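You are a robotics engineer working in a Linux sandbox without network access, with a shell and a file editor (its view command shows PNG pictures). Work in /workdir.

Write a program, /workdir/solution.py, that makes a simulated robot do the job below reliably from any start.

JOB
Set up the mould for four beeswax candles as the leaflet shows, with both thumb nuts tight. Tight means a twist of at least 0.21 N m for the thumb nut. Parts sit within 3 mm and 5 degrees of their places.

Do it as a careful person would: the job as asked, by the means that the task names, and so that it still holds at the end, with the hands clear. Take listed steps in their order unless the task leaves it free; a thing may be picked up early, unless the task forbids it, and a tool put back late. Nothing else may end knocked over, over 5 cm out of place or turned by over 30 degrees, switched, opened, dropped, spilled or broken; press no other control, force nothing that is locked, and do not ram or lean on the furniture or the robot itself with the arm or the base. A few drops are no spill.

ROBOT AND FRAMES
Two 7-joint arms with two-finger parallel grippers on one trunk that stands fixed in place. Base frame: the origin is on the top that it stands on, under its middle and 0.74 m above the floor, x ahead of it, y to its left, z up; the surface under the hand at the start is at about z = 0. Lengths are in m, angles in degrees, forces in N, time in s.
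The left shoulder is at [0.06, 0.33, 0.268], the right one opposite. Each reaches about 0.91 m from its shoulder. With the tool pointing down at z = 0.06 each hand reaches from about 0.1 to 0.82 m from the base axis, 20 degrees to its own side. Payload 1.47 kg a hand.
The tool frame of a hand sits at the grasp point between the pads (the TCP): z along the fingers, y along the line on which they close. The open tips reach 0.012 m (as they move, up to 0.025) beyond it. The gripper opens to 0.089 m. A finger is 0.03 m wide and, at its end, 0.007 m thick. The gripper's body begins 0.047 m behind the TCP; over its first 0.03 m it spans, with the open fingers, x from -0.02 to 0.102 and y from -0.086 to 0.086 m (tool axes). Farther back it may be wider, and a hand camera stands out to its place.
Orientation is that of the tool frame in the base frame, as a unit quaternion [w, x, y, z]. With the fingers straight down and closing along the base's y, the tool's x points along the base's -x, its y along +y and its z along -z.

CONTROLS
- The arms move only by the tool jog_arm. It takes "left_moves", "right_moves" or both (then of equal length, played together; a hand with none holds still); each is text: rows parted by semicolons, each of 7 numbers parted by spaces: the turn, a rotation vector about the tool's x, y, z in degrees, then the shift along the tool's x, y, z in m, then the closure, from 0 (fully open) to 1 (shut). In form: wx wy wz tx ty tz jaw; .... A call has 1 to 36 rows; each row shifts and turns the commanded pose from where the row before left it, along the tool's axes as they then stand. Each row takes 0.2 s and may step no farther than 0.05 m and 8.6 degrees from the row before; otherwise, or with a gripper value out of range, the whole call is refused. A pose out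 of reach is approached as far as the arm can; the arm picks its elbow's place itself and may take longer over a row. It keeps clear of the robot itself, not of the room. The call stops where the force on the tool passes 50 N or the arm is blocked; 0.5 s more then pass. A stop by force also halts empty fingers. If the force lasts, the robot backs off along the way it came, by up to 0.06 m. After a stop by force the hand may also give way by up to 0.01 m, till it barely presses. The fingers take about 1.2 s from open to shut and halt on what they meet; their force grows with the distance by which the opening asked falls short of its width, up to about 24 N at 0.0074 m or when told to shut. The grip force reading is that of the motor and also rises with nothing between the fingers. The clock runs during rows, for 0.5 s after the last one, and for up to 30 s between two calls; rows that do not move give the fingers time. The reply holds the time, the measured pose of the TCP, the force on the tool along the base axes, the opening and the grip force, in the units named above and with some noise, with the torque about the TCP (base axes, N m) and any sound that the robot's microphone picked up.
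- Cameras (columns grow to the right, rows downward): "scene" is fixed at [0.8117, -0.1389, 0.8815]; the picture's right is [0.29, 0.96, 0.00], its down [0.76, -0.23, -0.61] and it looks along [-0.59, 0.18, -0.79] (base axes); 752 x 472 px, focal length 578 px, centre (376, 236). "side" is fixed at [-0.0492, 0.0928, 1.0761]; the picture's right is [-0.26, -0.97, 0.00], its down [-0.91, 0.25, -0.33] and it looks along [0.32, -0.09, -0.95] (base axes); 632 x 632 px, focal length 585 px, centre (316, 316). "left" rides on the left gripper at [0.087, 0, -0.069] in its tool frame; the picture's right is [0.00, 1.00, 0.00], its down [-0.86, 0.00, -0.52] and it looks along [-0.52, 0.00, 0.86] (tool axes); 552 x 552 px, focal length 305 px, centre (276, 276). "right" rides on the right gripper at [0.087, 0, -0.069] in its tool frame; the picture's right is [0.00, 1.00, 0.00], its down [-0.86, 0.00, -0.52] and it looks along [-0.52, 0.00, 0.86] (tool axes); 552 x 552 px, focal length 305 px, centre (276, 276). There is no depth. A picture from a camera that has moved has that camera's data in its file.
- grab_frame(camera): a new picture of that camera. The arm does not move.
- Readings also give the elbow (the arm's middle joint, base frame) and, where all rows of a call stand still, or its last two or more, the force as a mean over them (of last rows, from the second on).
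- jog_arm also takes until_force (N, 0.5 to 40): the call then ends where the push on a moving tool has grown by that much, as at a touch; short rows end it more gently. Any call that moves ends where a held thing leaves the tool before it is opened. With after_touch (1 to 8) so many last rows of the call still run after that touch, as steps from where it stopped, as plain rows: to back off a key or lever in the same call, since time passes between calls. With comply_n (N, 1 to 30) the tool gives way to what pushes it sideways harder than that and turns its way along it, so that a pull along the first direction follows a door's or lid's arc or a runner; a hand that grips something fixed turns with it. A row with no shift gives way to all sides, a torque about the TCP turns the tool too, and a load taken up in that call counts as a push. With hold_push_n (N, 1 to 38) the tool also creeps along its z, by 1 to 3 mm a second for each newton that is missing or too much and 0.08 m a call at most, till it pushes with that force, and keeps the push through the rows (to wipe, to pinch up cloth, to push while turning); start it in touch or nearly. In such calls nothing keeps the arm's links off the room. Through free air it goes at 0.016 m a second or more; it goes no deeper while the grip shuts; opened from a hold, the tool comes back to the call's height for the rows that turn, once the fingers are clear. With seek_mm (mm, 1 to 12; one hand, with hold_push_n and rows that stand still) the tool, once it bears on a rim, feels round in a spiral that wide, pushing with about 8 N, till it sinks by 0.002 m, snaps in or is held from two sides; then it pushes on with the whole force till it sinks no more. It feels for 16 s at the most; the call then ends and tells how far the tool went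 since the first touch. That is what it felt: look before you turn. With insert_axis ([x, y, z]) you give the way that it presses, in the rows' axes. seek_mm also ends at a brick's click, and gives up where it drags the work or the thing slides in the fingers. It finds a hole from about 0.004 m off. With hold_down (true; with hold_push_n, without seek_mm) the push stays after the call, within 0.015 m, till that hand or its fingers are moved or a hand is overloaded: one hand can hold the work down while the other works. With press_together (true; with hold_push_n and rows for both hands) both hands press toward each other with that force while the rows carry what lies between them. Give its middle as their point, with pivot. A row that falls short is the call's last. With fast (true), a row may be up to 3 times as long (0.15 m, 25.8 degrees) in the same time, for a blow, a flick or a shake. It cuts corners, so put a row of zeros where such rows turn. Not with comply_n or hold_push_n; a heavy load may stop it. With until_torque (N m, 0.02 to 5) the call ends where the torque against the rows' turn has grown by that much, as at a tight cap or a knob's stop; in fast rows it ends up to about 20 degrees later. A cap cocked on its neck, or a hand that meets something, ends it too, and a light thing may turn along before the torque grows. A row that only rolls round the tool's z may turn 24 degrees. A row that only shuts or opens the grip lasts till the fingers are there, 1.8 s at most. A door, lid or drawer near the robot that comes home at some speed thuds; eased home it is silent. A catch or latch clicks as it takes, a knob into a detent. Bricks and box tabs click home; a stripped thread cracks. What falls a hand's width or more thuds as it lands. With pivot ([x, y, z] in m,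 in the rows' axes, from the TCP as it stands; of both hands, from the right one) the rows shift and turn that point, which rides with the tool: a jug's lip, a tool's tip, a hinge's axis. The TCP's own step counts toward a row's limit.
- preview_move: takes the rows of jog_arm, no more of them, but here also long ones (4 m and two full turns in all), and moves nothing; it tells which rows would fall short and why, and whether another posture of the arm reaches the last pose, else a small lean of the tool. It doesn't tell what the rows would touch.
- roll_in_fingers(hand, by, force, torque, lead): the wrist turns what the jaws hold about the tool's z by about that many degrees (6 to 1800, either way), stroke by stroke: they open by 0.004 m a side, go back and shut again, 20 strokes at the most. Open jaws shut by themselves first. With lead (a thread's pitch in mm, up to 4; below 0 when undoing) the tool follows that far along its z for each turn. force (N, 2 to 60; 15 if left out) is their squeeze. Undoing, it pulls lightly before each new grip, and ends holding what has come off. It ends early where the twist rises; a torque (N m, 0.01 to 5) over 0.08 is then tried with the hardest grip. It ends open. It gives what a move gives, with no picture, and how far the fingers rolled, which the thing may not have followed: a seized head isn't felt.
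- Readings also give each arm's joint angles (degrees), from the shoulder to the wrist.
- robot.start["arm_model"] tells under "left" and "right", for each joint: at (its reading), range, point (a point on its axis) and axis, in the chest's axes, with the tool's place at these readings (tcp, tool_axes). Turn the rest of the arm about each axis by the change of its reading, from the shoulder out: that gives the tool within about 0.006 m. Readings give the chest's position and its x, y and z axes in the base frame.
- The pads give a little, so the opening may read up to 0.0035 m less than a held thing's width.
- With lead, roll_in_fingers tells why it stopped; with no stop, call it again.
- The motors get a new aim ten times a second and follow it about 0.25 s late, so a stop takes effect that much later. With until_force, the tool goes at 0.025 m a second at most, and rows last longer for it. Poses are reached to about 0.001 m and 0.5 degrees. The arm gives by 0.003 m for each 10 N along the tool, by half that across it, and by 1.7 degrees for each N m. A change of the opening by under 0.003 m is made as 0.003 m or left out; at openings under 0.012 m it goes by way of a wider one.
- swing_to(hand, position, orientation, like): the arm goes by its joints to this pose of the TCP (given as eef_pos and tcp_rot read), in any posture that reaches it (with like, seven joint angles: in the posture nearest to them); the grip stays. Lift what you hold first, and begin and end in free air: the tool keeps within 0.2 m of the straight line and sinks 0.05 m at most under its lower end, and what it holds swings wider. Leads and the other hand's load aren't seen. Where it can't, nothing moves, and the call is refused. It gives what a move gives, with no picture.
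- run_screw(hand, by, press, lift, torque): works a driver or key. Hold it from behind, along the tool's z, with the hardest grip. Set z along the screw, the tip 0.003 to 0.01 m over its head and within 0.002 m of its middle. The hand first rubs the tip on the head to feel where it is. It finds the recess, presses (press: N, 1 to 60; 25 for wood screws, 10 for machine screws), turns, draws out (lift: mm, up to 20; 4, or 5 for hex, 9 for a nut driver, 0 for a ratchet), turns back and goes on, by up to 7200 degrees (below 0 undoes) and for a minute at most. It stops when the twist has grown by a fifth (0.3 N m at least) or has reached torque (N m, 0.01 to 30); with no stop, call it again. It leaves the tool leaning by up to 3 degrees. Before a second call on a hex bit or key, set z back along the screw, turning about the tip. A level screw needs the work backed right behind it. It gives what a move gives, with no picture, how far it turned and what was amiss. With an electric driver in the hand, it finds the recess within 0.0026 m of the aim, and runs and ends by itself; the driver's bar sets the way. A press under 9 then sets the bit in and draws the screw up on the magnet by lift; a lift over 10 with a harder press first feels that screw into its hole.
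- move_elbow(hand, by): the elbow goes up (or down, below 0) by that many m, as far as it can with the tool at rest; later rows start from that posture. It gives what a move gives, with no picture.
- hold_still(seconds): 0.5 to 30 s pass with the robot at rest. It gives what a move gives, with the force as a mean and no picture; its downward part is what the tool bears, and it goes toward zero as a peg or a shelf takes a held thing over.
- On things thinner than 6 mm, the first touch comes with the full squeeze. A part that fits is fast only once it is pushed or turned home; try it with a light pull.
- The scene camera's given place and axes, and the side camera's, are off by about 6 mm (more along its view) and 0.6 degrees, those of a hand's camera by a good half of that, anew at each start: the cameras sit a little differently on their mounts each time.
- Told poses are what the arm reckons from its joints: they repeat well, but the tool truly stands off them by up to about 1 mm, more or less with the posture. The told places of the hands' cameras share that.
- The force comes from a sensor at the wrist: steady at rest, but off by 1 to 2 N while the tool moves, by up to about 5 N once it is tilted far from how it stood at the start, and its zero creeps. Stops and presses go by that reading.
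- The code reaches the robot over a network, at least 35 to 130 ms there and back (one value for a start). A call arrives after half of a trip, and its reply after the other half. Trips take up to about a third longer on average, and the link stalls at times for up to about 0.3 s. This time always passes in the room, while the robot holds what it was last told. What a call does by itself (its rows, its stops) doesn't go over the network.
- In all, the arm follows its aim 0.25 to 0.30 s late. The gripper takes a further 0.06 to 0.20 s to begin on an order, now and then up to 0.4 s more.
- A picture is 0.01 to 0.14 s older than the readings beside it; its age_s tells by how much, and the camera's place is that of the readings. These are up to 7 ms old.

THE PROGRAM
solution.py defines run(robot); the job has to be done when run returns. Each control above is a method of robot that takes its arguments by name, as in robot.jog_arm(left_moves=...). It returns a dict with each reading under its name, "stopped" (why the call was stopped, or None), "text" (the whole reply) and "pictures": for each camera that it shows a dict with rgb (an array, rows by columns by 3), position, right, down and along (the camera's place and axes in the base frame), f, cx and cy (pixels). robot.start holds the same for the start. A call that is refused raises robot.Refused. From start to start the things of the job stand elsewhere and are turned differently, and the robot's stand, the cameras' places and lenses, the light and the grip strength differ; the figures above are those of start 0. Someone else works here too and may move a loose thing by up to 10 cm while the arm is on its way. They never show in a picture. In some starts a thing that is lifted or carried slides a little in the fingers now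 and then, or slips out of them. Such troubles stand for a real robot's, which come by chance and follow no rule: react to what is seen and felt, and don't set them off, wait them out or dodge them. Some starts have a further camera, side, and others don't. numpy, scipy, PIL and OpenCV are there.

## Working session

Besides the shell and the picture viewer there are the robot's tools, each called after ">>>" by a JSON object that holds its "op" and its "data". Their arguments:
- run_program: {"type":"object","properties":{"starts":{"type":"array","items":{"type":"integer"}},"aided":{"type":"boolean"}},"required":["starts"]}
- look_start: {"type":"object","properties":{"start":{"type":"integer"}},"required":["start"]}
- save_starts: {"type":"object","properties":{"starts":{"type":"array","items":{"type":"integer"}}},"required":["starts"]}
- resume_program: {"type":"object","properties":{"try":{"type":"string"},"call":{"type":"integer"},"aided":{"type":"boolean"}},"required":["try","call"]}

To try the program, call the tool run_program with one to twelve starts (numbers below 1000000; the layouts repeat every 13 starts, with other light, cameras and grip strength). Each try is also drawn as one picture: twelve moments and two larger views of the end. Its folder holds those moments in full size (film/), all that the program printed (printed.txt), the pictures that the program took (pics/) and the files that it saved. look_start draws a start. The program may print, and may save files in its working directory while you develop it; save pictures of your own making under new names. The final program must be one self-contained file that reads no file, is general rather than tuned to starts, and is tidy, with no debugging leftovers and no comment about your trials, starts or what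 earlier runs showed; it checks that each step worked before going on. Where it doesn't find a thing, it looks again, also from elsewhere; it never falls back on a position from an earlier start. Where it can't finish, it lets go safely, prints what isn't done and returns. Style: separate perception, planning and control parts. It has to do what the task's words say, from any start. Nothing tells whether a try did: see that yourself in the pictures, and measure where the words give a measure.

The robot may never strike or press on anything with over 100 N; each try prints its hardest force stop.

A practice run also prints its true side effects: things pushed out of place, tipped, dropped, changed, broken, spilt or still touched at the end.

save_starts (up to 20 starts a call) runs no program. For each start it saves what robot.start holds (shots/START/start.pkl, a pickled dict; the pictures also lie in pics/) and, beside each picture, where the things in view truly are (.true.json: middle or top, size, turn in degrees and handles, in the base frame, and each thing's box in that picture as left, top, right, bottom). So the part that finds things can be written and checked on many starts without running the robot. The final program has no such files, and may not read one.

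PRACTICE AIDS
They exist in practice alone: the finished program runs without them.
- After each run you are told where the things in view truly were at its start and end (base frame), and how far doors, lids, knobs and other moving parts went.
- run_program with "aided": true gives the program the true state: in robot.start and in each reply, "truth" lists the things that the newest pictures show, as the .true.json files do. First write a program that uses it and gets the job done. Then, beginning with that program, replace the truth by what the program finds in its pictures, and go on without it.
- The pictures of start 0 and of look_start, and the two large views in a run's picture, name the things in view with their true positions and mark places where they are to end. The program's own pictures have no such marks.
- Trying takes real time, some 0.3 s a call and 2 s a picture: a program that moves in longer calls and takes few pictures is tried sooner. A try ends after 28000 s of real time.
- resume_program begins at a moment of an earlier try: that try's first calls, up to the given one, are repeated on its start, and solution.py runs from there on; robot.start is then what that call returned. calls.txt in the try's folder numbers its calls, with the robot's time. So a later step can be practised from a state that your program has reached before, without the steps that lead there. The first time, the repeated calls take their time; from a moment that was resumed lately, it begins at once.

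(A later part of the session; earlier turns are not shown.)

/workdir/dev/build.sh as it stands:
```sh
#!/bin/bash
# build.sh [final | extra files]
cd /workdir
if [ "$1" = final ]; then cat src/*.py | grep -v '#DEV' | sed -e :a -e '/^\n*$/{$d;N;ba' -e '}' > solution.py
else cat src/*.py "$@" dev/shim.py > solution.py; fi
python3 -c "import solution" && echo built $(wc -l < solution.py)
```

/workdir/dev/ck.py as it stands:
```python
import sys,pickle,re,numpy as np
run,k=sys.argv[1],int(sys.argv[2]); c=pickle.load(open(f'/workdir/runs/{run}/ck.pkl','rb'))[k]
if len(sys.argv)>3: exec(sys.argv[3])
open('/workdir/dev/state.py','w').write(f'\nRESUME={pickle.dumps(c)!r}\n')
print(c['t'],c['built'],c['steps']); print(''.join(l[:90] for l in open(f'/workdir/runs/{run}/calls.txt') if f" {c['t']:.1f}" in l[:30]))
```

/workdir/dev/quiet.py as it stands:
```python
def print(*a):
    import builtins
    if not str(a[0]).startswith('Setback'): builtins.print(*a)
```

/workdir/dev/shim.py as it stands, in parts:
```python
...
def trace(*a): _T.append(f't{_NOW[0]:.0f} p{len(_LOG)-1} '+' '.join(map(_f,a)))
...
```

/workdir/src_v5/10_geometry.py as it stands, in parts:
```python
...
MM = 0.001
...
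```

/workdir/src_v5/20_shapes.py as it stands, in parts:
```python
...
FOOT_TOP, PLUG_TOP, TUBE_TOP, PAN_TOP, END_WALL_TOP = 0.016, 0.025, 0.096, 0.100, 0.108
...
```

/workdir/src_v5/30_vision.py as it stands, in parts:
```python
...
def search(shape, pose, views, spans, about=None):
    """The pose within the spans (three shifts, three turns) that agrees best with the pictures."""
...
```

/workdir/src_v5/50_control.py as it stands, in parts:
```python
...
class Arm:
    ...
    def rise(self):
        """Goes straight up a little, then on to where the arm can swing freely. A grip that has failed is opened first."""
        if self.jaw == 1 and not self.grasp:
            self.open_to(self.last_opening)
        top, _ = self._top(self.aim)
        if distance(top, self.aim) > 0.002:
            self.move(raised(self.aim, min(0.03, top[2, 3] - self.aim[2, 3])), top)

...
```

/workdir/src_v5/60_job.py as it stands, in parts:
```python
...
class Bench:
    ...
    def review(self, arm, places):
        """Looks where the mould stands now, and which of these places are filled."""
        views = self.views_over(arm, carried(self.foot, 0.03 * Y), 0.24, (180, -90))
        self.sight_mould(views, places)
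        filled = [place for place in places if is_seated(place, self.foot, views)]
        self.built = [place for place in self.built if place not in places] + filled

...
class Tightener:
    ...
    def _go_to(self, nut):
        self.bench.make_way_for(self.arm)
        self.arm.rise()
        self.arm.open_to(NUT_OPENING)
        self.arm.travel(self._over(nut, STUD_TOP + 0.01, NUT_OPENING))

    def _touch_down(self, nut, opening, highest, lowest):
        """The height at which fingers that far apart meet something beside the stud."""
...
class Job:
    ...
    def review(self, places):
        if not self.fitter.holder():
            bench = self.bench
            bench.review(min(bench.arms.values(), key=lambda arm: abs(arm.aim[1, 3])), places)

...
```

```bash
cd /workdir; awk '$2>905 && $2<926' runs/052_start69/calls.txt | tr '\n' ';'; echo; grep "^t92[34]" runs/052_start69/trace.txt | cut -c1-330; for s in 69 77; do echo == $s; grep -E "down|seated (tube|pour)" runs/052_start$s/trace.txt | head -14 | cut -c1-120; done; for r in runs/052_start68 runs/052_start7[0-6]; do echo $r $(grep -E "p[0-9]+ nut" $r/trace.txt | awk '{printf "%s/%s/%s ",$4,$5,$6}') '|' $(grep -E "tighten" $r/trace.txt | awk '{printf "%s:%s ",$4,$6}'); done
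```

```text
455 906.8 s jog_arm;456 908.1 s jog_arm;457 909.5 s jog_arm;458 911.3 s jog_arm;459 914.2 s swing_to;460 916.0 s jog_arm;461 917.2 s jog_arm;462 918.4 s jog_arm;463 919.9 s jog_arm;464 922.6 s jog_arm;465 923.7 s jog_arm;466 925.6 s jog_arm;
t923 p105 STOP left <201.4 140.6 140.6|0.4 180.0 0.2> stopped in row 5 (left hand): the force on the tool passed its limit at 50 N (the readings are from after the stop); the commanded pose is now the measured one
t923 p105 SETBACK the left arm was stopped: stopped in row 5 (left hand): the force on the tool passed its limit at 50 N (the readings are from after the stop); the commanded pose is now the measured one
t924 p105 STOP left <201.6 142.1 179.0|0.0 180.0 -0.4> stopped in row 2 (left hand): the held thing left the tool; the commanded pose is now the measured one
t924 p105 SETBACK the left arm was stopped: stopped in row 2 (left hand): the held thing left the tool; the commanded pose is now the measured one
== 69
t105 p19 down True -0.4 [-0.5 -0.6  0.4]
t109 p20 seated tube <-0.2 0.2 -0.3|0.0 0.0 -0.7> 1.09 1
t141 p24 down True -0.6 [-0.3 -0.7  0.1]
t144 p25 seated tube <-0.0 -0.2 -0.1|0.0 0.0 0.6> 1.16 1
t177 p29 down True -0.7 [-0.2 -0.7  0.1]
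t181 p30 seated tube <0.1 0.3 -0.2|0.0 0.0 -0.0> 1.19 1
t214 p34 down True -0.5 [-0.3 -0.5 -0.4]
t218 p35 seated tube <0.2 -0.1 -0.0|0.0 0.0 -0.7> 1.12 1
t258 p40 down True -0.3 [ 0.   0.1 -2. ]
t262 p41 seated pouring pan <-0.2 0.2 -1.3|0.0 0.0 -0.0> 0.97 0.76
t407 p58 set down True <-3.0 0.1 1.2|-0.0 -0.0 0.1> <352.1 45.7 24.0|83.5 -84.0 58.5>
t506 p71 down True 0.5 [ 0.  -0.3  0.2]
t688 p95 set down True <2.4 -0.6 -1.3|0.2 -0.0 -0.0> <351.8 41.9 26.7|86.8 -86.5 56.4>
t740 p102 down True 0.5 [ 0.2 -0.7  0. ]
== 77
t107 p19 down True 0 [ 0.4 -0.4  0.5]
t109 p20 seated tube <-0.1 -0.3 0.1|0.0 0.0 -0.0> 1.19 1
t139 p24 seated tube <-0.7 -0.2 -0.7|0.0 0.0 0.2> 0.93 1
t139 p24 seated tube <-2.5 1.2 -0.4|0.0 0.0 0.7> 0.17 1
t139 p24 seated tube <1.6 -1.5 0.0|0.0 0.0 -0.6> 0.04 1
t139 p24 seated tube <-0.6 1.3 -0.1|0.0 0.0 -0.2> 0.17 1
t211 p34 down True 0.2 [ 0.5 -0.3  0.4]
t214 p35 seated tube <-0.0 0.3 0.1|0.0 0.0 0.7> 1.24 1
t235 p39 seated tube <-0.7 -0.1 -1.0|0.0 0.0 -0.0> 0.85 1
t235 p39 seated tube <-0.5 -0.2 -1.1|0.0 0.0 -0.0> 1.05 1
t235 p39 seated tube <1.2 1.3 -0.8|0.0 0.0 0.7> 0.07 1
t235 p39 seated tube <0.6 1.0 -0.2|0.0 0.0 0.4> 0.14 1
t313 p47 set down True <0.0 -0.3 0.5|0.1 0.1 0.1> <348.9 39.2 75.3|91.1 -84.4 58.2>
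t361 p54 down True 0.1 [0.2 0.  0.6]
runs/052_start68 108.3/121.6/1620 108.3/116.2/265 108.3/115.4/36 108.1/121.7/1620 108.1/116.3/545 108.1/114.1/-89 | 108.5:165 108:161 107.5:18.5 108.1:31.5 107.7:21
runs/052_start70 107.9/121.7/1620 107.9/116.2/389 107.9/114.9/15 108.3/121.8/1620 108.3/116.3/497 108.3/114.4/-49 | 108.2:165 108.2:33.5 108.2:51 108.1:35 108.3:10.5
runs/052_start71 107.6/121.5/1620 107.6/115.7/317 107.6/114.7/30 108.1/122/1620 108.1/116.5/614 108.1/114.3/-20 | 108.5:165 107.8:68.5 108.1:43 107.8:14 108.1:7
runs/052_start72 108.5/122/1620 108.5/116.6/332 108.5/115.3/-41 107.8/121.5/1620 107.8/116.1/591 107.8/113.9/-43 | 109.2:166.5 108.7:45.5 107.6:18.5 108.4:7 107.6:7
runs/052_start73 108/121.6/1620 108/115.8/227 108/115.3/83 108.5/122.1/1620 108.5/116.4/468 108.5/114.8/7 | 108:165 108:165 108:37 108.8:97.5 108:14 108.4:10.5
runs/052_start74 108.3/121.7/1620 108.3/116.1/220 108.3/115.5/47 108.2/121.6/1620 108.2/116/444 108.2/114.7/69 | 107.9:165 108.2:165 107.9:33.5 108.4:140 108:35 108:10.5
runs/052_start75 108.3/121.8/1620 108.3/116.2/274 108.3/115.3/15 108.2/121.5/1620 108.2/116.2/496 108.2/114.6/37 | 108.1:165 108.1:159.5 108.4:70.5 108.1:7 108.1:31.5
runs/052_start76 108.3/121.7/1620 108.3/116.2/248 108.3/115.4/16 108.2/121.7/1620 108.2/116.1/467 108.2/114.6/36 | 108.4:165 108.3:166.5 108.4:14 108.3:100 108.1:14 107.5:14
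```

```bash
cd /workdir; cat > dev/walls.py <<'EOF'
import sys,glob,re
for r in sorted(sum((glob.glob(f'/workdir/runs/{p}_start*') for p in sys.argv[1:]),[])):
    try: L=open(r+'/trace.txt').read().split('\n')
    except: continue
    seeks=[]; last=None
    for l in L:
        if ' entry ' in l: last=l
        if 'it sank' in l or 'feel' in l and 'STOP' in l:
            y=float(re.search(r'<(\S+) (\S+)',l).group(2)); seeks.append(('B' if y>0 else 'A')+f"{float(l.split()[0][1:])-float(last.split()[0][1:]):.0f}s"+last.split('True')[-1].split('|')[0])
    walls=[]
    for l in L:
        m=re.search(r'p\d+ nut (\S+) (\S+)',l)
        if m and (not walls or walls[-1]!=m.group(1)): walls.append(m.group(1))
    if seeks or any(float(w)>108.8 for w in walls): print(r[-11:],seeks,walls)
    else: print(r[-2:],end=' ')
EOF
python3 dev/walls.py 03[5-9] 04[0-3] 050 052; sed -n '/took pouring/,/CK 6/p' runs/052_start77/trace.txt | cut -c1-150 | grep -v "hold\|see"
```

```text
/035_start1 ['A4s <-2.4 -1.0 -18.7'] ['108.6', '108.1']
t1 t1 t1 039_start14 ['B7s <-0.9 0.0 -1.6', 'A6s <0.7 0.4 0.9', 'A4s <0.0 -0.3 0.6'] ['107.7', '108']
039_start17 ['A6s <-0.7 0.0 -0.4'] ['107.9', '108']
20 21 22 23 24 25 040_start26 ['B15s <0.3 0.3 0.0'] ['107.9', '108.5']
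040_start28 ['B5s <-0.2 -0.2 0.8', 'A6s <-0.5 0.0 1.3'] ['106.3', '112.2']
040_start29 ['A7s <-0.3 -0.8 -3.6'] ['108.4', '107.8']
31 28 32 042_start33 ['B7s <-0.2 0.6 0.1'] ['108', '108.1']
042_start34 ['B6s <-0.7 -0.1 -4.1'] ['107.5', '108.2']
35 042_start36 ['B6s <-0.2 0.0 1.2'] ['108.3', '108.2']
37 042_start38 ['B5s <0.8 0.2 1.0', 'A3s <1.0 0.2 0.8'] ['107.9', '108.2']
042_start39 ['A9s <-1.1 -0.4 -2.8'] ['108.3', '107.8']
40 042_start41 ['B5s <0.1 0.1 0.9'] ['108', '107.6']
042_start42 ['A6s <-0.2 0.8 0.0'] ['107.8', '108.1']
042_start43 ['B5s <-0.0 0.5 0.8'] ['107.9', '108.2']
043_start35 ['B7s <-0.5 0.3 0.1'] ['108']
043_start37 ['B6s <-0.2 -0.6 -0.2'] ['108.4', '107.7']
043_start44 ['A5s <-0.6 -0.5 0.6'] ['108.5', '108.2']
45 46 043_start47 ['B7s <-0.4 0.5 0.6', 'A6s <0.3 -0.9 0.8'] ['107.5', '108']
48 49 043_start50 ['B6s <0.5 1.0 1.5'] ['107.8', '108.1']
51 043_start52 ['B3s <-0.4 0.6 1.2'] ['107.9', '108.7']
043_start53 ['B12s <-0.2 -0.4 0.4', 'A4s <-0.1 0.2 0.2'] ['108.2']
050_start54 ['A7s <-0.7 -1.0 0.3'] ['108.1', '107.6']
050_start55 ['B8s <-0.6 0.3 -0.2', 'A6s <-0.1 0.2 -5.6'] ['108.6', '107.8']
050_start56 ['B5s <-0.1 0.2 0.4'] ['108.1', '108.2']
050_start57 ['A4s <0.0 -0.9 0.4'] ['108.3', '108.2']
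050_start58 ['B12s <0.1 -0.1 -0.1'] ['108.1', '108.4']
59 60 050_start61 ['B5s <-0.0 -1.1 0.9'] ['108', '111']
050_start62 ['B9s <-0.5 0.5 -1.6', 'A5s <-0.5 0.2 0.1'] ['107.8', '108']
050_start63 ['B5s <0.7 0.8 1.7', 'A6s <1.3 -0.2 1.3'] ['108.1']
050_start64 ['A7s <0.3 0.0 -0.6'] ['108.3', '107.9']
65 052_start66 ['B9s <-0.6 -0.2 -3.8'] []
68 052_start69 ['B9s <-0.1 0.1 0.2'] ['107.5', '109.6']
052_start70 ['B7s <-0.6 0.6 0.0'] ['107.9', '108.3']
71 052_start72 ['B5s <-0.3 -0.7 -0.1', 'A6s <-0.2 0.3 -3.9'] ['108.5', '107.8']
052_start73 ['B7s <-0.6 0.3 0.1', 'A9s <-0.6 0.1 -0.9'] ['108', '108.5']
74 052_start75 ['A4s <0.3 0.1 1.0'] ['108.3', '108.2']
052_start76 ['B7s <-0.1 -0.2 0.2', 'A5s <0.3 -0.6 -0.0'] ['108.3', '108.2']
052_start77 ['B9s <-0.6 0.4 -0.4'] ['108', '109.5']
t406 p62 took pouring pan left <340.9 331.5 32.9|121.5 132.8 0.0> 54.1 27.3
t410 p63 mould <0.5 0.1 0.0|0.0 0.0 0.1> 1
t413 p64 mould <-0.1 -0.3 0.0|0.0 0.0 -0.1> 1.14
t415 p64 lined up <-0.5 0.6 33.2|-0.0 -0.1 0.0>
t417 p64 entry True <0.0 0.5 -1.5|-0.0 -0.1 0.0>
t418 p65 mould <0.2 -0.1 0.0|0.0 0.0 -0.0> 1.12
t420 p65 lined up <-0.6 0.2 32.2|0.1 0.0 0.0>
t421 p65 entry False <-0.4 0.4 -6.1|0.1 0.0 0.0>
t423 p65 down True -0.7 [ 0.1 -0.6 -0.5]
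t426 p66 seated pouring pan <-0.0 -0.2 -0.9|0.0 0.0 0.0> 0.97 0.74
t426 p66 CK 7 5
t426 p66 plan  nut:uprR[214 270  15]t0e1.08h1.0 [left 0.027 0.0015 0 159 5 0 False]
t439 p68 took thumb nut left <216.5 269.5 34.9|-176.0 33.2 7.9> 25.9 27.5
t442 p69 mould <-0.2 -0.4 0.0|0.0 0.0 0.4> 0.89
t444 p70 mould <-0.1 0.2 0.0|0.0 0.0 -0.3> 0.89
t446 p70 lined up <-0.2 0.0 21.4|0.2 0.1 -0.3>
t447 p70 entry True <-0.6 0.4 -0.4|0.1 0.1 -0.3>
t456 p70 STOP left <208.0 133.2 134.2|179.3 6.3 -6.5> stopped in row 3 (left hand): it sank and bears again, or is held from two sides; the commanded 
t458 p70 down True 0.2 [0.9 0.1 0.5]
t460 p70 miss [-1.4 -0.1  0.6] [0. 0. 0.]
t460 p71 seated thumb nut <0.5 1.4 1.3|0.0 0.0 -0.5> 0.84 0.75
t460 p71 CK 8 6
t460 p71 plan  nut:uprR[205 369  15]t0e1.07h1.0 [left 0.027 0.0015 0 195 8 0 False]
t469 p73 took thumb nut left <208.0 370.9 35.9|177.0 23.4 -12.5> 27.5 27.4
t470 p73 STOP left <247.9 381.6 152.5|176.9 23.6 -12.2> stopped in row 4 (left hand): the held thing left the tool; the commanded pose is now the meas
t470 p73 SETBACK the thumb nut slipped out of the fingers
t478 p75 mould <-0.4 0.2 0.0|0.0 0.0 0.1> 0.72
t478 p75 seated thumb nut <-0.1 0.5 -0.7|0.0 0.0 -0.0> 0.8 0.63
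t478 p75 seated thumb nut <0.1 -0.1 1.9|0.0 0.0 0.0> 0.21 0.07
t478 p75 CK 9 6
t501 p78 collar 0.18 0.33
t501 p78 search thumb nut [0.26 0.39]  nut:fli[224 406  15]t180e0.92h0.9
t516 p80 DETOUR <380.0 200.0 300.0|175.8 38.9 -0.0>
t518 p80 DETOUR <380.0 200.0 300.0|96.8 151.8 -0.0>
t521 p80 NO VIEW <255.0 420.6 190.0|96.8 151.8 -0.0> the left arm refused a move: it found no way there; nothing moved
t521 p80 collar 0.37 0.18
t521 p80 closer thumb nut [0.22 0.41 0.01]  nut:fli[224 406  15]t179e0.90h0.8
t521 p80 plan  nut:fli[224 406  15]t179e0.90h0.8 [left 0.027 0.001 0 550 20 0 True]
t535 p82 took thumb nut left <233.2 409.0 38.2|174.4 15.3 -33.1> 27.5 27.8
t535 p82 way out [0.   0.   0.01]
t541 p82 STOP left <286.3 390.6 169.4|156.2 80.7 -11.8> stopped (left hand): the held thing left the tool; the commanded pose is now the measured one
t541 p82 SOUND heard thud
t541 p82 SETBACK the thumb nut slipped out of the fingers
t547 p84 mould <0.1 -0.1 0.0|0.0 0.0 0.0> 0.71
t547 p84 seated thumb nut <0.2 0.7 -0.6|0.0 0.0 -0.0> 0.8 0.63
t547 p84 seated thumb nut <1.6 -1.3 0.7|0.0 0.0 0.7> 0.17 0.08
t547 p84 CK 10 6
t569 p87 collar 0.3 0.18
t569 p87 search thumb nut [0.29 0.4 ]  nut:fli[438 272   6]t179e0.88h0.8
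t585 p90 collar 0.18 0.3
t585 p90 collar 0.18 0.17
t585 p90 closer thumb nut [0.44 0.27 0.01]  nut:fli[438 272   7]t180e0.93h0.9
t585 p90 plan  nut:fli[438 272   7]t180e0.93h0.9 [left 0.027 0.001 0 201 20 0 True]
t594 p90 STOP left <446.3 274.9 71.7|170.6 32.1 -30.7> stopped in row 6 (left hand): the arm was blocked; the commanded pose is now the measured one
t594 p90 SETBACK the left arm was stopped: stopped in row 6 (left hand): the arm was blocked; the commanded pose is now the measured one
t601 p92 mould <0.9 -0.5 0.0|0.0 0.0 -0.2> 0.69
t601 p92 seated thumb nut <0.3 0.9 -0.4|0.0 0.0 -0.0> 0.77 0.67
t601 p92 seated thumb nut <0.2 -1.4 0.3|0.0 0.0 0.6> 0.05 0.05
t601 p92 CK 11 6
t601 p92 plan  nut:fli[438 272   7]t180e0.93h0.9 [left 0.027 0.001 0 231 20 0 True]
t612 p94 took thumb nut left <443.0 279.4 30.2|152.2 72.8 -27.6> 27.5 27.7
t612 p94 way out [0.   0.   0.01]
t626 p94 set down True <-0.2 -0.2 0.0|-0.1 0.1 -0.1> <359.1 82.8 27.0|87.3 -81.1 61.1>
t642 p97 collar 0.47 0.11
t642 p97 closer thumb nut [0.36 0.06 0.02]  nut:lyi[363  58  13]t90e0.55h0.8
t658 p100 collar 0.31 0.09
t658 p100 search thumb nut [0.36 0.07]  nut:lyi[363  62  13]t91e0.67h0.8
t675 p103 collar 0.56 0.22
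t675 p103 closer thumb nut [0.36 0.06 0.01]  nut:lyi[363  62  13]t90e0.74h0.7
t675 p103 plan  nut:lyi[363  62  13]t90e0.74h0.7 [left 0.027 0.006 0.013 0 24 0 True]
t691 p105 took thumb nut left <362.7 44.7 30.7|-112.1 115.4 24.2> 25.6 28.1
t691 p105 way out [0.   0.   0.01]
t703 p105 set down True <1.4 -0.3 0.3|0.0 -0.0 0.2> <364.3 16.7 25.0|90.2 -84.0 58.8>
t704 p105 miss [-0.6  1.4  0.3] [ 0.2 -0.   0. ]
t719 p108 collar 0.18 0.1
t719 p108 closer thumb nut [0.37 0.   0.01]  nut:upr[365   0   8]t1e1.15h0.9
t719 p108 plan  nut:upr[365   0   8]t1e1.15h0.9 [right 0.027 0.0015 0 227 0 0 False]
t737 p110 took thumb nut right <366.4 2.4 28.7|164.3 71.8 0.0> 25.9 27.7
t737 p110 way out [0.   0.   0.01]
t742 p111 mould <-0.5 2.0 0.0|0.0 0.0 0.2> 0.83
t745 p112 mould <0.5 0.4 0.0|0.0 0.0 0.2> 0.89
t747 p112 lined up <-0.3 -0.1 21.8|-0.0 -0.1 0.3>
t748 p112 entry False <0.4 -0.5 -5.9|-0.1 -0.1 0.4>
t750 p112 down True 0.9 [ 0.1  0.  -0.2]
t752 p113 seated thumb nut <-0.6 -0.2 1.7|0.0 0.0 -0.0> 0.85 0.75
t752 p113 CK 12 7
t760 p115 mould <0.6 -0.7 0.0|0.0 0.0 -0.2> 0.84
t776 p115 nut 108 121.8 1620
t864 p115 nut 108 116 286
t887 p115 nut 108 115.3 84
t903 p115 nut 109.5 121.8 1620
t987 p115 nut 109.5 116.3 153
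t994 p115 miss [-0.9  0.9 -0.4] [ 0.4 -0.2  0. ]
t1002 p115 nut 109.5 115.7 -20
t1002 p115 CK 13 7
t1026 p115 tighten 108.5 False 165 0.007 0 3 2 2 0 2 3 3 2 3 3 3
t1046 p115 tighten 108.6 False 165 0.007 0 2 0 1 1 4 4 4 5 8 9 11
t1070 p115 tighten 108 True 79 0.007 0 -4 13 17 18 15 15 23 18 16 19 22 21 21 28 24 31
t1093 p115 tighten 109.5 True 44 0 0 -3 31 21 26 25 35
t1115 p115 tighten 107.8 True 17.5 0 0 23 27 22 17 14
t1132 p115 miss [ 0.   1.7 -0.2] [ 0.  -0.   0.1]
t1134 p115 tighten 109.3 True 7 0.007 0 37 36
t1137 p115 CK 14 7
t1137 p115 plan  bar:uprR[269 325  21]t0e1.14h1.0 [left 0.018 -0.005 0 180 0 0 False]
t1144 p116 SETBACK the wick bar is no longer where it was
t1153 p118 mould <0.3 0.4 0.0|0.0 0.0 0.1> 0.76
t1153 p118 seated wick bar <1.0 -0.3 -0.5|0.0 0.0 -0.2> 0.09 0.02
t1153 p118 CK 15 7
t1163 p120 DETOUR <380.0 200.0 300.0|-180.0 2.1 0.0>
t1165 p120 DETOUR <380.0 200.0 300.0|128.8 125.8 -0.0>
t1169 p121 closer wick bar [0.27 0.33 0.02]  bar:upr[245 323  18]t3e1.18h1.0
t1169 p121 plan  bar:upr[245 323  18]t3e1.18h1.0 [left 0.018 -0.005 0 180 0 0 False]
t1192 p123 took wick bar left <245.7 323.7 34.3|103.7 146.0 -3.4> 17.9 27.3
t1192 p123 way out [0.   0.   0.01]
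t1199 p124 mould <0.0 -0.2 0.0|0.0 0.0 0.4> 0.73
t1202 p125 mould <0.3 0.2 0.0|0.0 0.0 -0.7> 1.03
t1204 p125 lined up <-0.3 0.3 14.3|-0.0 -0.0 -0.0>
t1205 p125 entry True <-0.4 -0.3 0.1|0.1 -0.1 0.1>
t1206 p126 mould <0.5 -0.1 0.0|0.0 0.0 0.0> 1.03
t1208 p126 lined up <-0.2 0.2 14.7|-0.0 -0.1 -0.1>
t1210 p126 entry True <0.2 0.2 -0.1|0.1 -0.2 -0.1>
t1211 p127 mould <-0.6 0.2 0.0|0.0 0.0 0.0> 1.02
t1213 p127 lined up <-0.5 -0.3 14.7|0.0 0.4 -0.0>
t1214 p127 entry True <-0.1 0.1 0.8|-0.0 0.1 -0.0>
t1215 p128 mould <0.3 0.2 0.0|0.0 0.0 0.0> 1.03
t1217 p128 lined up <-0.1 -0.1 14.4|-0.0 0.2 0.0>
t1218 p128 entry False <0.1 0.3 -6.0|0.0 0.3 0.0>
t1220 p128 down True 0.1 [ 0.4 -0.6  1.6]
t1222 p129 seated wick bar <-0.3 -1.3 -0.3|0.0 0.0 -0.2> 1.11 0.99
t1222 p129 CK 16 8
t1222 p129 plan  pin:uprR[ 358 -156   65]t0e0.65h0.8 [right 0.015 0.092 0 90 0 0 False]
t1234 p131 took wick pin right <357.6 -155.9 124.7|127.3 -126.9 -0.2> 14.7 28.2
t1236 p131 miss [-0.1 -0.3  1.4] [ 0.  -0.   0.1]
t1238 p132 mould <-1.5 -1.1 0.0|0.0 0.0 0.2> 0.89
t1240 p133 mould <0.4 0.1 0.0|0.0 0.0 -0.3> 0.92
t1242 p133 lined up <0.4 -0.1 99.7|-0.1 0.0 -0.0>
t1244 p133 entry False <0.5 -0.6 -5.8|-0.1 0.0 -0.3>
t1248 p133 down True 5.3 [ 0.4 -0.4  0.2]
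t1251 p134 seated wick pin <0.4 -1.0 0.1|0.0 0.0 -0.6> 0.97 0.8
t1251 p134 CK 17 9
t1251 p134 plan  pin:uprR[ 358 -206   65]t0e0.67h0.8 [right 0.015 0.092 0 90 0 0 False]
t1259 p136 took wick pin right <358.3 -206.0 125.0|127.1 -127.3 -0.4> 14.7 27.3
t1263 p137 mould <-0.4 0.2 0.0|0.0 0.0 0.3> 0.8
t1266 p138 mould <0.7 -0.6 0.0|0.0 0.0 -0.4> 1.03
t1268 p138 miss [-0.9 -0.7  0.6] [-0.1  0.1  0.1]
t1268 p138 lined up <-0.5 0.7 100.1|-0.1 -0.1 0.1>
t1270 p138 miss [ 0.6 -0.9 -1.1] [ 0.3  0.  -0.4]
t1270 p138 entry False <-0.9 0.5 -7.1|0.3 -0.0 -0.4>
t1274 p138 down True 5.5 [ 0.4 -0.5  0.9]
t1277 p139 seated wick pin <-1.2 -0.1 -0.0|0.0 0.0 0.3> 0.96 0.86
t1277 p139 CK 18 10
t1277 p139 plan  pin:uprR[ 357 -255   65]t0e0.77h0.9 [right 0.015 0.092 0 90 0 0 False]
t1286 p141 took wick pin right <358.4 -256.6 124.8|-127.2 127.2 0.2> 14.7 28.1
t1290 p142 mould <-0.6 0.3 0.0|0.0 0.0 0.4> 0.77
t1292 p143 mould <-0.1 -0.4 0.0|0.0 0.0 -0.5> 0.93
t1295 p143 lined up <0.4 0.1 100.2|0.1 0.0 -0.1>
t1296 p143 entry False <0.4 0.3 -5.2|0.1 0.0 -0.1>
t1301 p143 down True 5.6 [ 0.2 -0.9  0.4]
t1303 p144 seated wick pin <-0.0 0.3 -0.0|0.0 0.0 -0.3> 0.83 0.89
t1303 p144 CK 19 11
t1303 p144 plan  pin:uprR[ 358 -306   65]t0e0.76h0.9 [right 0.015 0.092 0 90 0 0 False]
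t1313 p146 took wick pin right <357.7 -305.9 124.9|-127.1 127.3 -0.2> 14.7 27.7
t1318 p147 mould <0.1 0.3 0.0|0.0 0.0 0.5> 0.78
t1320 p148 mould <-0.5 -0.6 0.0|0.0 0.0 -0.5> 0.92
t1322 p148 lined up <0.0 -0.4 100.3|0.0 -0.2 -0.2>
t1324 p148 entry False <0.4 -0.5 -5.2|0.0 -0.2 -0.2>
t1328 p148 down True 6.1 [ 0.3 -0.3  0.3]
t1331 p149 seated wick pin <-0.4 -0.0 1.2|0.0 0.0 -0.0> 0.79 0.82
t1340 p151 mould <-0.1 0.9 0.0|0.0 0.0 0.4> 0.72
t1340 p151 seated wick pin <0.7 -1.9 -0.5|0.0 0.0 0.6> 0.85 0.89
t1340 p151 seated wick pin <-0.0 -1.3 -0.0|0.0 0.0 0.7> 0.81 0.82
t1340 p151 seated wick pin <0.3 -0.4 0.4|0.0 0.0 -0.7> 0.91 0.76
t1340 p151 seated wick pin <-1.0 -0.7 0.5|0.0 0.0 -0.2> 0.87 0.81
```

```bash
cd /workdir; python3 dev/ck.py 050_start61 7; cat > dev/f.py <<'EOF'
def truth(robot,tag):
    r=robot.grab_frame(camera='scene')
    for t in r.get('truth',[]):
        if any(k in str(t.get('name')) for k in('tube','pan','nut','foot')) and 'board' not in str(t.get('name')): trace('TRUTH',tag,{k:v for k,v in t.items() if k not in('box','size','handles')})
def experiment(j,robot):
    b=j.bench; t=j.tightener; a=t.arm
    truth(robot,'start')
    b.review(a,[])
    for nut in (j.nuts[0],j.nuts[1]):
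        t._go_to(nut)
        trace('WALL',nut.x,round(t._touch_down(nut,0.033,0.113,END_WALL_TOP)/MM,2))
    a.rise()
EOF
dev/build.sh dev/quiet.py dev/state.py dev/f.py
```

```text
281.4 [0, 1, 2, 3, 4, 5, 6] 4
198 281.4 s jog_arm

built 2017
```

>>> {"op": "resume_program", "data": {"try": "050_start61", "call": 198, "aided": true}}

```text
start 61: the program ran to its end; ended at 312 s after 24 calls; force stops 0; side effects: none; picture: runs/053_start61/film.png
truly, at the start (base frame, m): mould foot middle [0.23, 0.023, 0.063], turned -81.0 degrees; mould tube middle [0.208, -0.18, 0.048], turned -90.0 degrees; wick pin middle [0.358, -0.156, 0.065], turned -90.0 degrees; mould tube middle [0.208, -0.28, 0.048], turned -90.0 degrees; wick pin middle [0.358, -0.206, 0.065], turned -90.0 degrees; mould tube middle [0.288, -0.18, 0.048], turned -90.0 degrees; wick pin middle [0.357, -0.255, 0.065], turned -90.0 degrees; mould tube middle [0.288, -0.28, 0.048], turned -90.0 degrees; wick pin middle [0.357, -0.306, 0.065], turned -90.0 degrees; pouring pan middle [0.339, 0.333, 0.025], turned -84.0 degrees; wick bar middle [0.267, 0.325, 0.021], turned -84.0 degrees; thumb nut middle [0.202, 0.369, 0.015], turned -84.0 degrees; thumb nut middle [0.212, 0.27, 0.015], turned -84.0 degrees; mould tube board middle [0.273, -0.23, 0.027], turned -90.0 degrees; mould leaflet middle [0.59, 0.029, 0.133], turned -87.0 degrees; mould pan board middle [0.279, 0.327, 0.008], turned -84.0 degrees
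truly, at the end (base frame, m): mould foot middle [0.23, 0.023, 0.063], turned -81.0 degrees; mould tube middle [0.234, 0.0, 0.056], turned 144.0 degrees; wick pin middle [0.358, -0.156, 0.065], turned -90.0 degrees; mould tube middle [0.241, -0.048, 0.056], turned 173.0 degrees; wick pin middle [0.358, -0.206, 0.065], turned -90.0 degrees; mould tube middle [0.219, 0.095, 0.056], turned 150.0 degrees; wick pin middle [0.357, -0.255, 0.065], turned -90.0 degrees; mould tube middle [0.226, 0.047, 0.056], turned 175.0 degrees; wick pin middle [0.357, -0.306, 0.065], turned -90.0 degrees; pouring pan middle [0.23, 0.024, 0.105], turned -81.0 degrees; wick bar middle [0.267, 0.325, 0.021], turned -84.0 degrees; thumb nut middle [0.248, -0.089, 0.115], turned -91.0 degrees; thumb nut middle [0.212, 0.136, 0.115], turned -59.0 degrees; mould tube board middle [0.273, -0.23, 0.027], turned -90.0 degrees; yellow t-shirt middle [0.287, -0.485, 0.033], its own corners (two of the hem, then the upper outer ends) [[0.29, -0.551, 0.002], [0.292, -0.495, 0.001], [0.385, -0.457, 0.001], [0.209, -0.543, 0.006]], the middle of its top edge [0.293, -0.403, 0.002], 20% lying open; mould leaflet middle [0.59, 0.029, 0.133], turned -87.0 degrees
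end t 311.8
```

```bash
cd /workdir; cut -c1-220 $(ls -d runs/* | tail -1)/trace.txt
```

```text
t0 p-1 TRUTH start {'name': 'mould foot', 'centre': [0.23, 0.023, 0.063], 'yaw': -81.0, 'tilt': 0, 'foot_top_z': [0.0, 0.126]}
t0 p-1 TRUTH start {'name': 'mould tube', 'centre': [0.234, 0.0, 0.056], 'yaw': 144.0, 'tilt': 0, 'foot_top_z': [0.016, 0.096]}
t0 p-1 TRUTH start {'name': 'mould tube', 'centre': [0.241, -0.048, 0.056], 'yaw': 173.0, 'tilt': 0, 'foot_top_z': [0.016, 0.096]}
t0 p-1 TRUTH start {'name': 'mould tube', 'centre': [0.219, 0.095, 0.056], 'yaw': 150.0, 'tilt': 0, 'foot_top_z': [0.016, 0.096]}
t0 p-1 TRUTH start {'name': 'mould tube', 'centre': [0.226, 0.047, 0.056], 'yaw': 175.0, 'tilt': 0, 'foot_top_z': [0.016, 0.096]}
t0 p-1 TRUTH start {'name': 'pouring pan', 'centre': [0.23, 0.024, 0.105], 'yaw': -81.0, 'tilt': 0, 'foot_top_z': [0.096, 0.113]}
t0 p-1 TRUTH start {'name': 'thumb nut', 'centre': [0.248, -0.089, 0.115], 'yaw': -91.0, 'tilt': 0, 'foot_top_z': [0.108, 0.122]}
t0 p-1 TRUTH start {'name': 'thumb nut', 'centre': [0.212, 0.136, 0.115], 'yaw': -59.0, 'tilt': 0, 'foot_top_z': [0.108, 0.122]}
t288 p1 mould <-0.1 0.4 0.0|0.0 0.0 0.3> 0.89
t299 p1 WALL -0.114 108.5
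t311 p1 WALL 0.114 108.7
```

```bash
cd /workdir && ls && wc -l src/*.py && cat src/50_control.py
```

```text
dev
pics
runs
shots
solution.py
src
src_v1
src_v2
src_v3
src_v4
src_v5
start0
v
   98 src/10_geometry.py
  226 src/20_shapes.py
  209 src/30_vision.py
  306 src/35_find.py
  284 src/40_plan.py
  196 src/50_control.py
  617 src/60_job.py
 1936 total


# ======================================================================================
# Control: one arm
# ======================================================================================
FULL_OPENING = 0.089
ROWS_PER_CALL = 36


class Setback(Exception):
    """A step did not work as it should; it may be tried again. It tells where a part got lost, if one did."""

    def __init__(self, reason, lost_at=None):
        super().__init__(reason)
        self.lost_at = lost_at


class OutOfReach(Setback):
    """The arm would not or could not get to a pose."""


class Unfinished(Exception):
    """A step has failed for good."""


class Arm:
    """Moves one arm. Rows are steps from the commanded pose, which is kept as the aim.

    While it holds a part, grasp tells how that was taken and held is its pose in the tool frame.
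    """

    def __init__(self, robot, side):
        self.robot, self.side, self.mirror = robot, side, MIRROR[side]
        self.reply = robot.start
        self.kinematics, self.camera = Kinematics(robot.start, side), Camera()
        self.aim, self.jaw, self.last_opening = self.pose, 0.0, FULL_OPENING
        self.grasp = self.held = None

    def _reading(self, name):
        return np.array(self.reply[f'{self.side}_{name}'], float)

    @property
    def pose(self):
        return pose_of(self._reading('eef_pos'), Rotation.from_quat(np.roll(self._reading('tcp_rot'), -1)).as_matrix())

    @property
    def opening(self):
        return float(self._reading('grip_width'))

    @property
    def twist(self):
        """The torque that resists a clockwise turn, seen from above."""
        return self._reading('ft_torque')[2]

    def look(self):
        picture = self.robot.grab_frame(camera=self.side)['pictures'][self.side]
        keep(self, picture)  #DEV
        return View(picture, self._reading('eef_pos'), self.opening, self.camera)

    def _call(self, control, **arguments):
        """Runs a control. Returns whether it ended early in a way that its arguments asked for."""
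        try:
            self.reply = getattr(self.robot, control)(**arguments)
        except self.robot.Refused as refusal:
            raise OutOfReach(f'the {self.side} arm refused a move: {refusal}') from None
        stopped = self.reply['stopped'] or ''
        heard(self, control, arguments)  #DEV
        if stopped:
            self.aim = self.pose
        if self.grasp and ('left the tool' in stopped or self.opening < self.grasp.grip.width - 0.006):
            name, self.grasp, self.aim = self.grasp.part.name, None, self.pose
            raise Setback(f'the {name} slipped out of the fingers', self.pose[:3, 3])
        if stopped and 'asked' not in stopped and 'seek_mm' not in arguments:
            raise Setback(f'the {self.side} arm was stopped: {stopped}')
        return bool(stopped)

    def _rows(self, poses, step):
        rows, start = [], self.aim
        for goal in poses:
            rotation = rotation_from(start, goal)
            count = int(max(distance(start, goal) / step, np.linalg.norm(rotation) / 8, 1) + 0.999)
            stride = (goal[:3, 3] - start[:3, 3]) / count
            for k in range(count):
                axes = start[:3, :3] @ Rotation.from_rotvec(np.radians(rotation) * k / count).as_matrix()
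                rows.append([*rotation / count, *stride @ axes, self.jaw])
            start = goal
        return rows

    def _still(self, count):
        return [[0] * 6 + [self.jaw]] * count

    def _jog(self, rows, **options):
        text = '; '.join(' '.join(f'{value:.6f}' for value in row) for row in rows)
        return self._call('jog_arm', **{f'{self.side}_moves': text}, **options)

    def move(self, *poses, step=0.04, settle=False, **options):
        """Goes straight through the poses. Returns whether an asked-for touch ended the move."""
        rows = self._rows(poses, step) + self._still(2 * settle)
        for first in range(0, len(rows), ROWS_PER_CALL):
            if self._jog(rows[first:first + ROWS_PER_CALL], **options):
                return True
        self.aim = poses[-1]
        miss = distance(self.pose, self.aim)
        if miss > 0.0013 or np.linalg.norm(rotation_from(self.pose, self.aim)) > 0.7:
            trace('miss', ((self.pose - self.aim)[:3, 3] / MM).round(1), rotation_from(self.pose, self.aim).round(1))  #DEV
            self.aim = self.pose
        if miss > 0.006:
            raise OutOfReach(f'the {self.side} arm fell short of a pose')
        return False

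    def allow_for_lag(self):
        """Takes the held part's measured place as the one aimed at, so that the next move makes up the difference."""
        aimed, reached = (self.aim @ self.held)[:3, 3], (self.pose @ self.held)[:3, 3]
        self.aim = shift(*reached) @ turn(Z, hand_yaw(self.pose) - hand_yaw(self.aim)) @ shift(*-aimed) @ self.aim

    def feel(self, pose, force, step=0.004):
        """Goes slowly towards the pose. Returns whether something was touched."""
        return self.move(pose, step=step, until_force=force)

    def swing(self, pose, joints):
        orientation = np.roll(Rotation.from_matrix(pose[:3, :3]).as_quat(), 1)
        self._call('swing_to', hand=self.side, position=pose[:3, 3].tolist(),
                   orientation=orientation.tolist(), like=[float(angle) for angle in joints])
        self.aim = pose

    def flip_wrist(self):
        for joints in FLIP_PATH:
            self.swing(self.kinematics.forward(joints)[0], joints)

    def above_all(self, hand):
        """The pose, raised till the fingers and what they hold clear all the work."""
        points = hand_points(self.opening)
        if self.grasp:
            points = np.vstack([points, carried(self.held, self.grasp.part.corners())])
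        return raised(hand, max(0, CLEAR_HEIGHT - carried(hand, points)[:, 2].min()))

    def _top(self, hand):
        """A pose over this one from which the arm can swing freely, with the joint angles for it."""
        for pose in (hand, hand_down(hand[:3, 3], hand_yaw(hand))):
            top = self.kinematics.swing_point(self.above_all(pose))
            joints, reached = self.kinematics.posture(top)
            if reached:
                break
        return top, joints

    def rise(self):
        """Goes straight up a little, then on to where the arm can swing freely. A grip that has failed is opened first."""
        if self.jaw == 1 and not self.grasp:
            self.open_to(self.last_opening)
        top, _ = self._top(self.aim)
        if distance(top, self.aim) > 0.002:
            self.move(raised(self.aim, min(0.03, top[2, 3] - self.aim[2, 3])), top)

    def travel(self, hand):
        """Goes over the top of all the work to the pose."""
        self.rise()
        top, joints = self._top(hand)
        try:
            self.swing(top, joints)
        except OutOfReach:
            for yaw in (hand_yaw(self.aim), hand_yaw(top)):
                detour = hand_down((0.38, 0.2 * self.mirror, 0.3), yaw)
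                trace('DETOUR', detour)  #DEV
                self.swing(detour, self.kinematics.posture(detour)[0])
            self.swing(top, joints)
        if not np.allclose(top, hand, atol=1e-4):
            self.move(hand, settle=True)

    def open_to(self, opening):
        self.grasp, self.jaw, self.last_opening = None, 1 - opening / FULL_OPENING, opening
        self._jog(self._still(1))

    def shut(self):
        self.jaw = 1.0
        self._jog(self._still(1))

    def resting_twist(self):
        """The mean of a few readings of the twist, with the hand at rest."""
        twists = []
        for _ in range(3):
            self._jog(self._still(1))
            twists.append(self.twist)
        return np.mean(twists)

    def roll(self, degrees, **options):
        """Turns the hand about its own axis, clockwise seen from above. Returns whether a torque ended it."""
        count = int(abs(degrees) / 22.5 + 0.999) or 1
        goal = self.aim @ turn(Z, degrees)
        resisted = self._jog([[0, 0, degrees / count, 0, 0, 0, self.jaw]] * count, **options)
        self.aim = self.pose if resisted else goal
        return resisted

    def seek_hole(self, force, radius):
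        """Presses down and feels round till the held part sinks in."""
        self._jog(self._still(3), hold_push_n=force, seek_mm=radius / MM, insert_axis=(-self.aim[2, :3]).tolist())
        self.aim = self.pose
```

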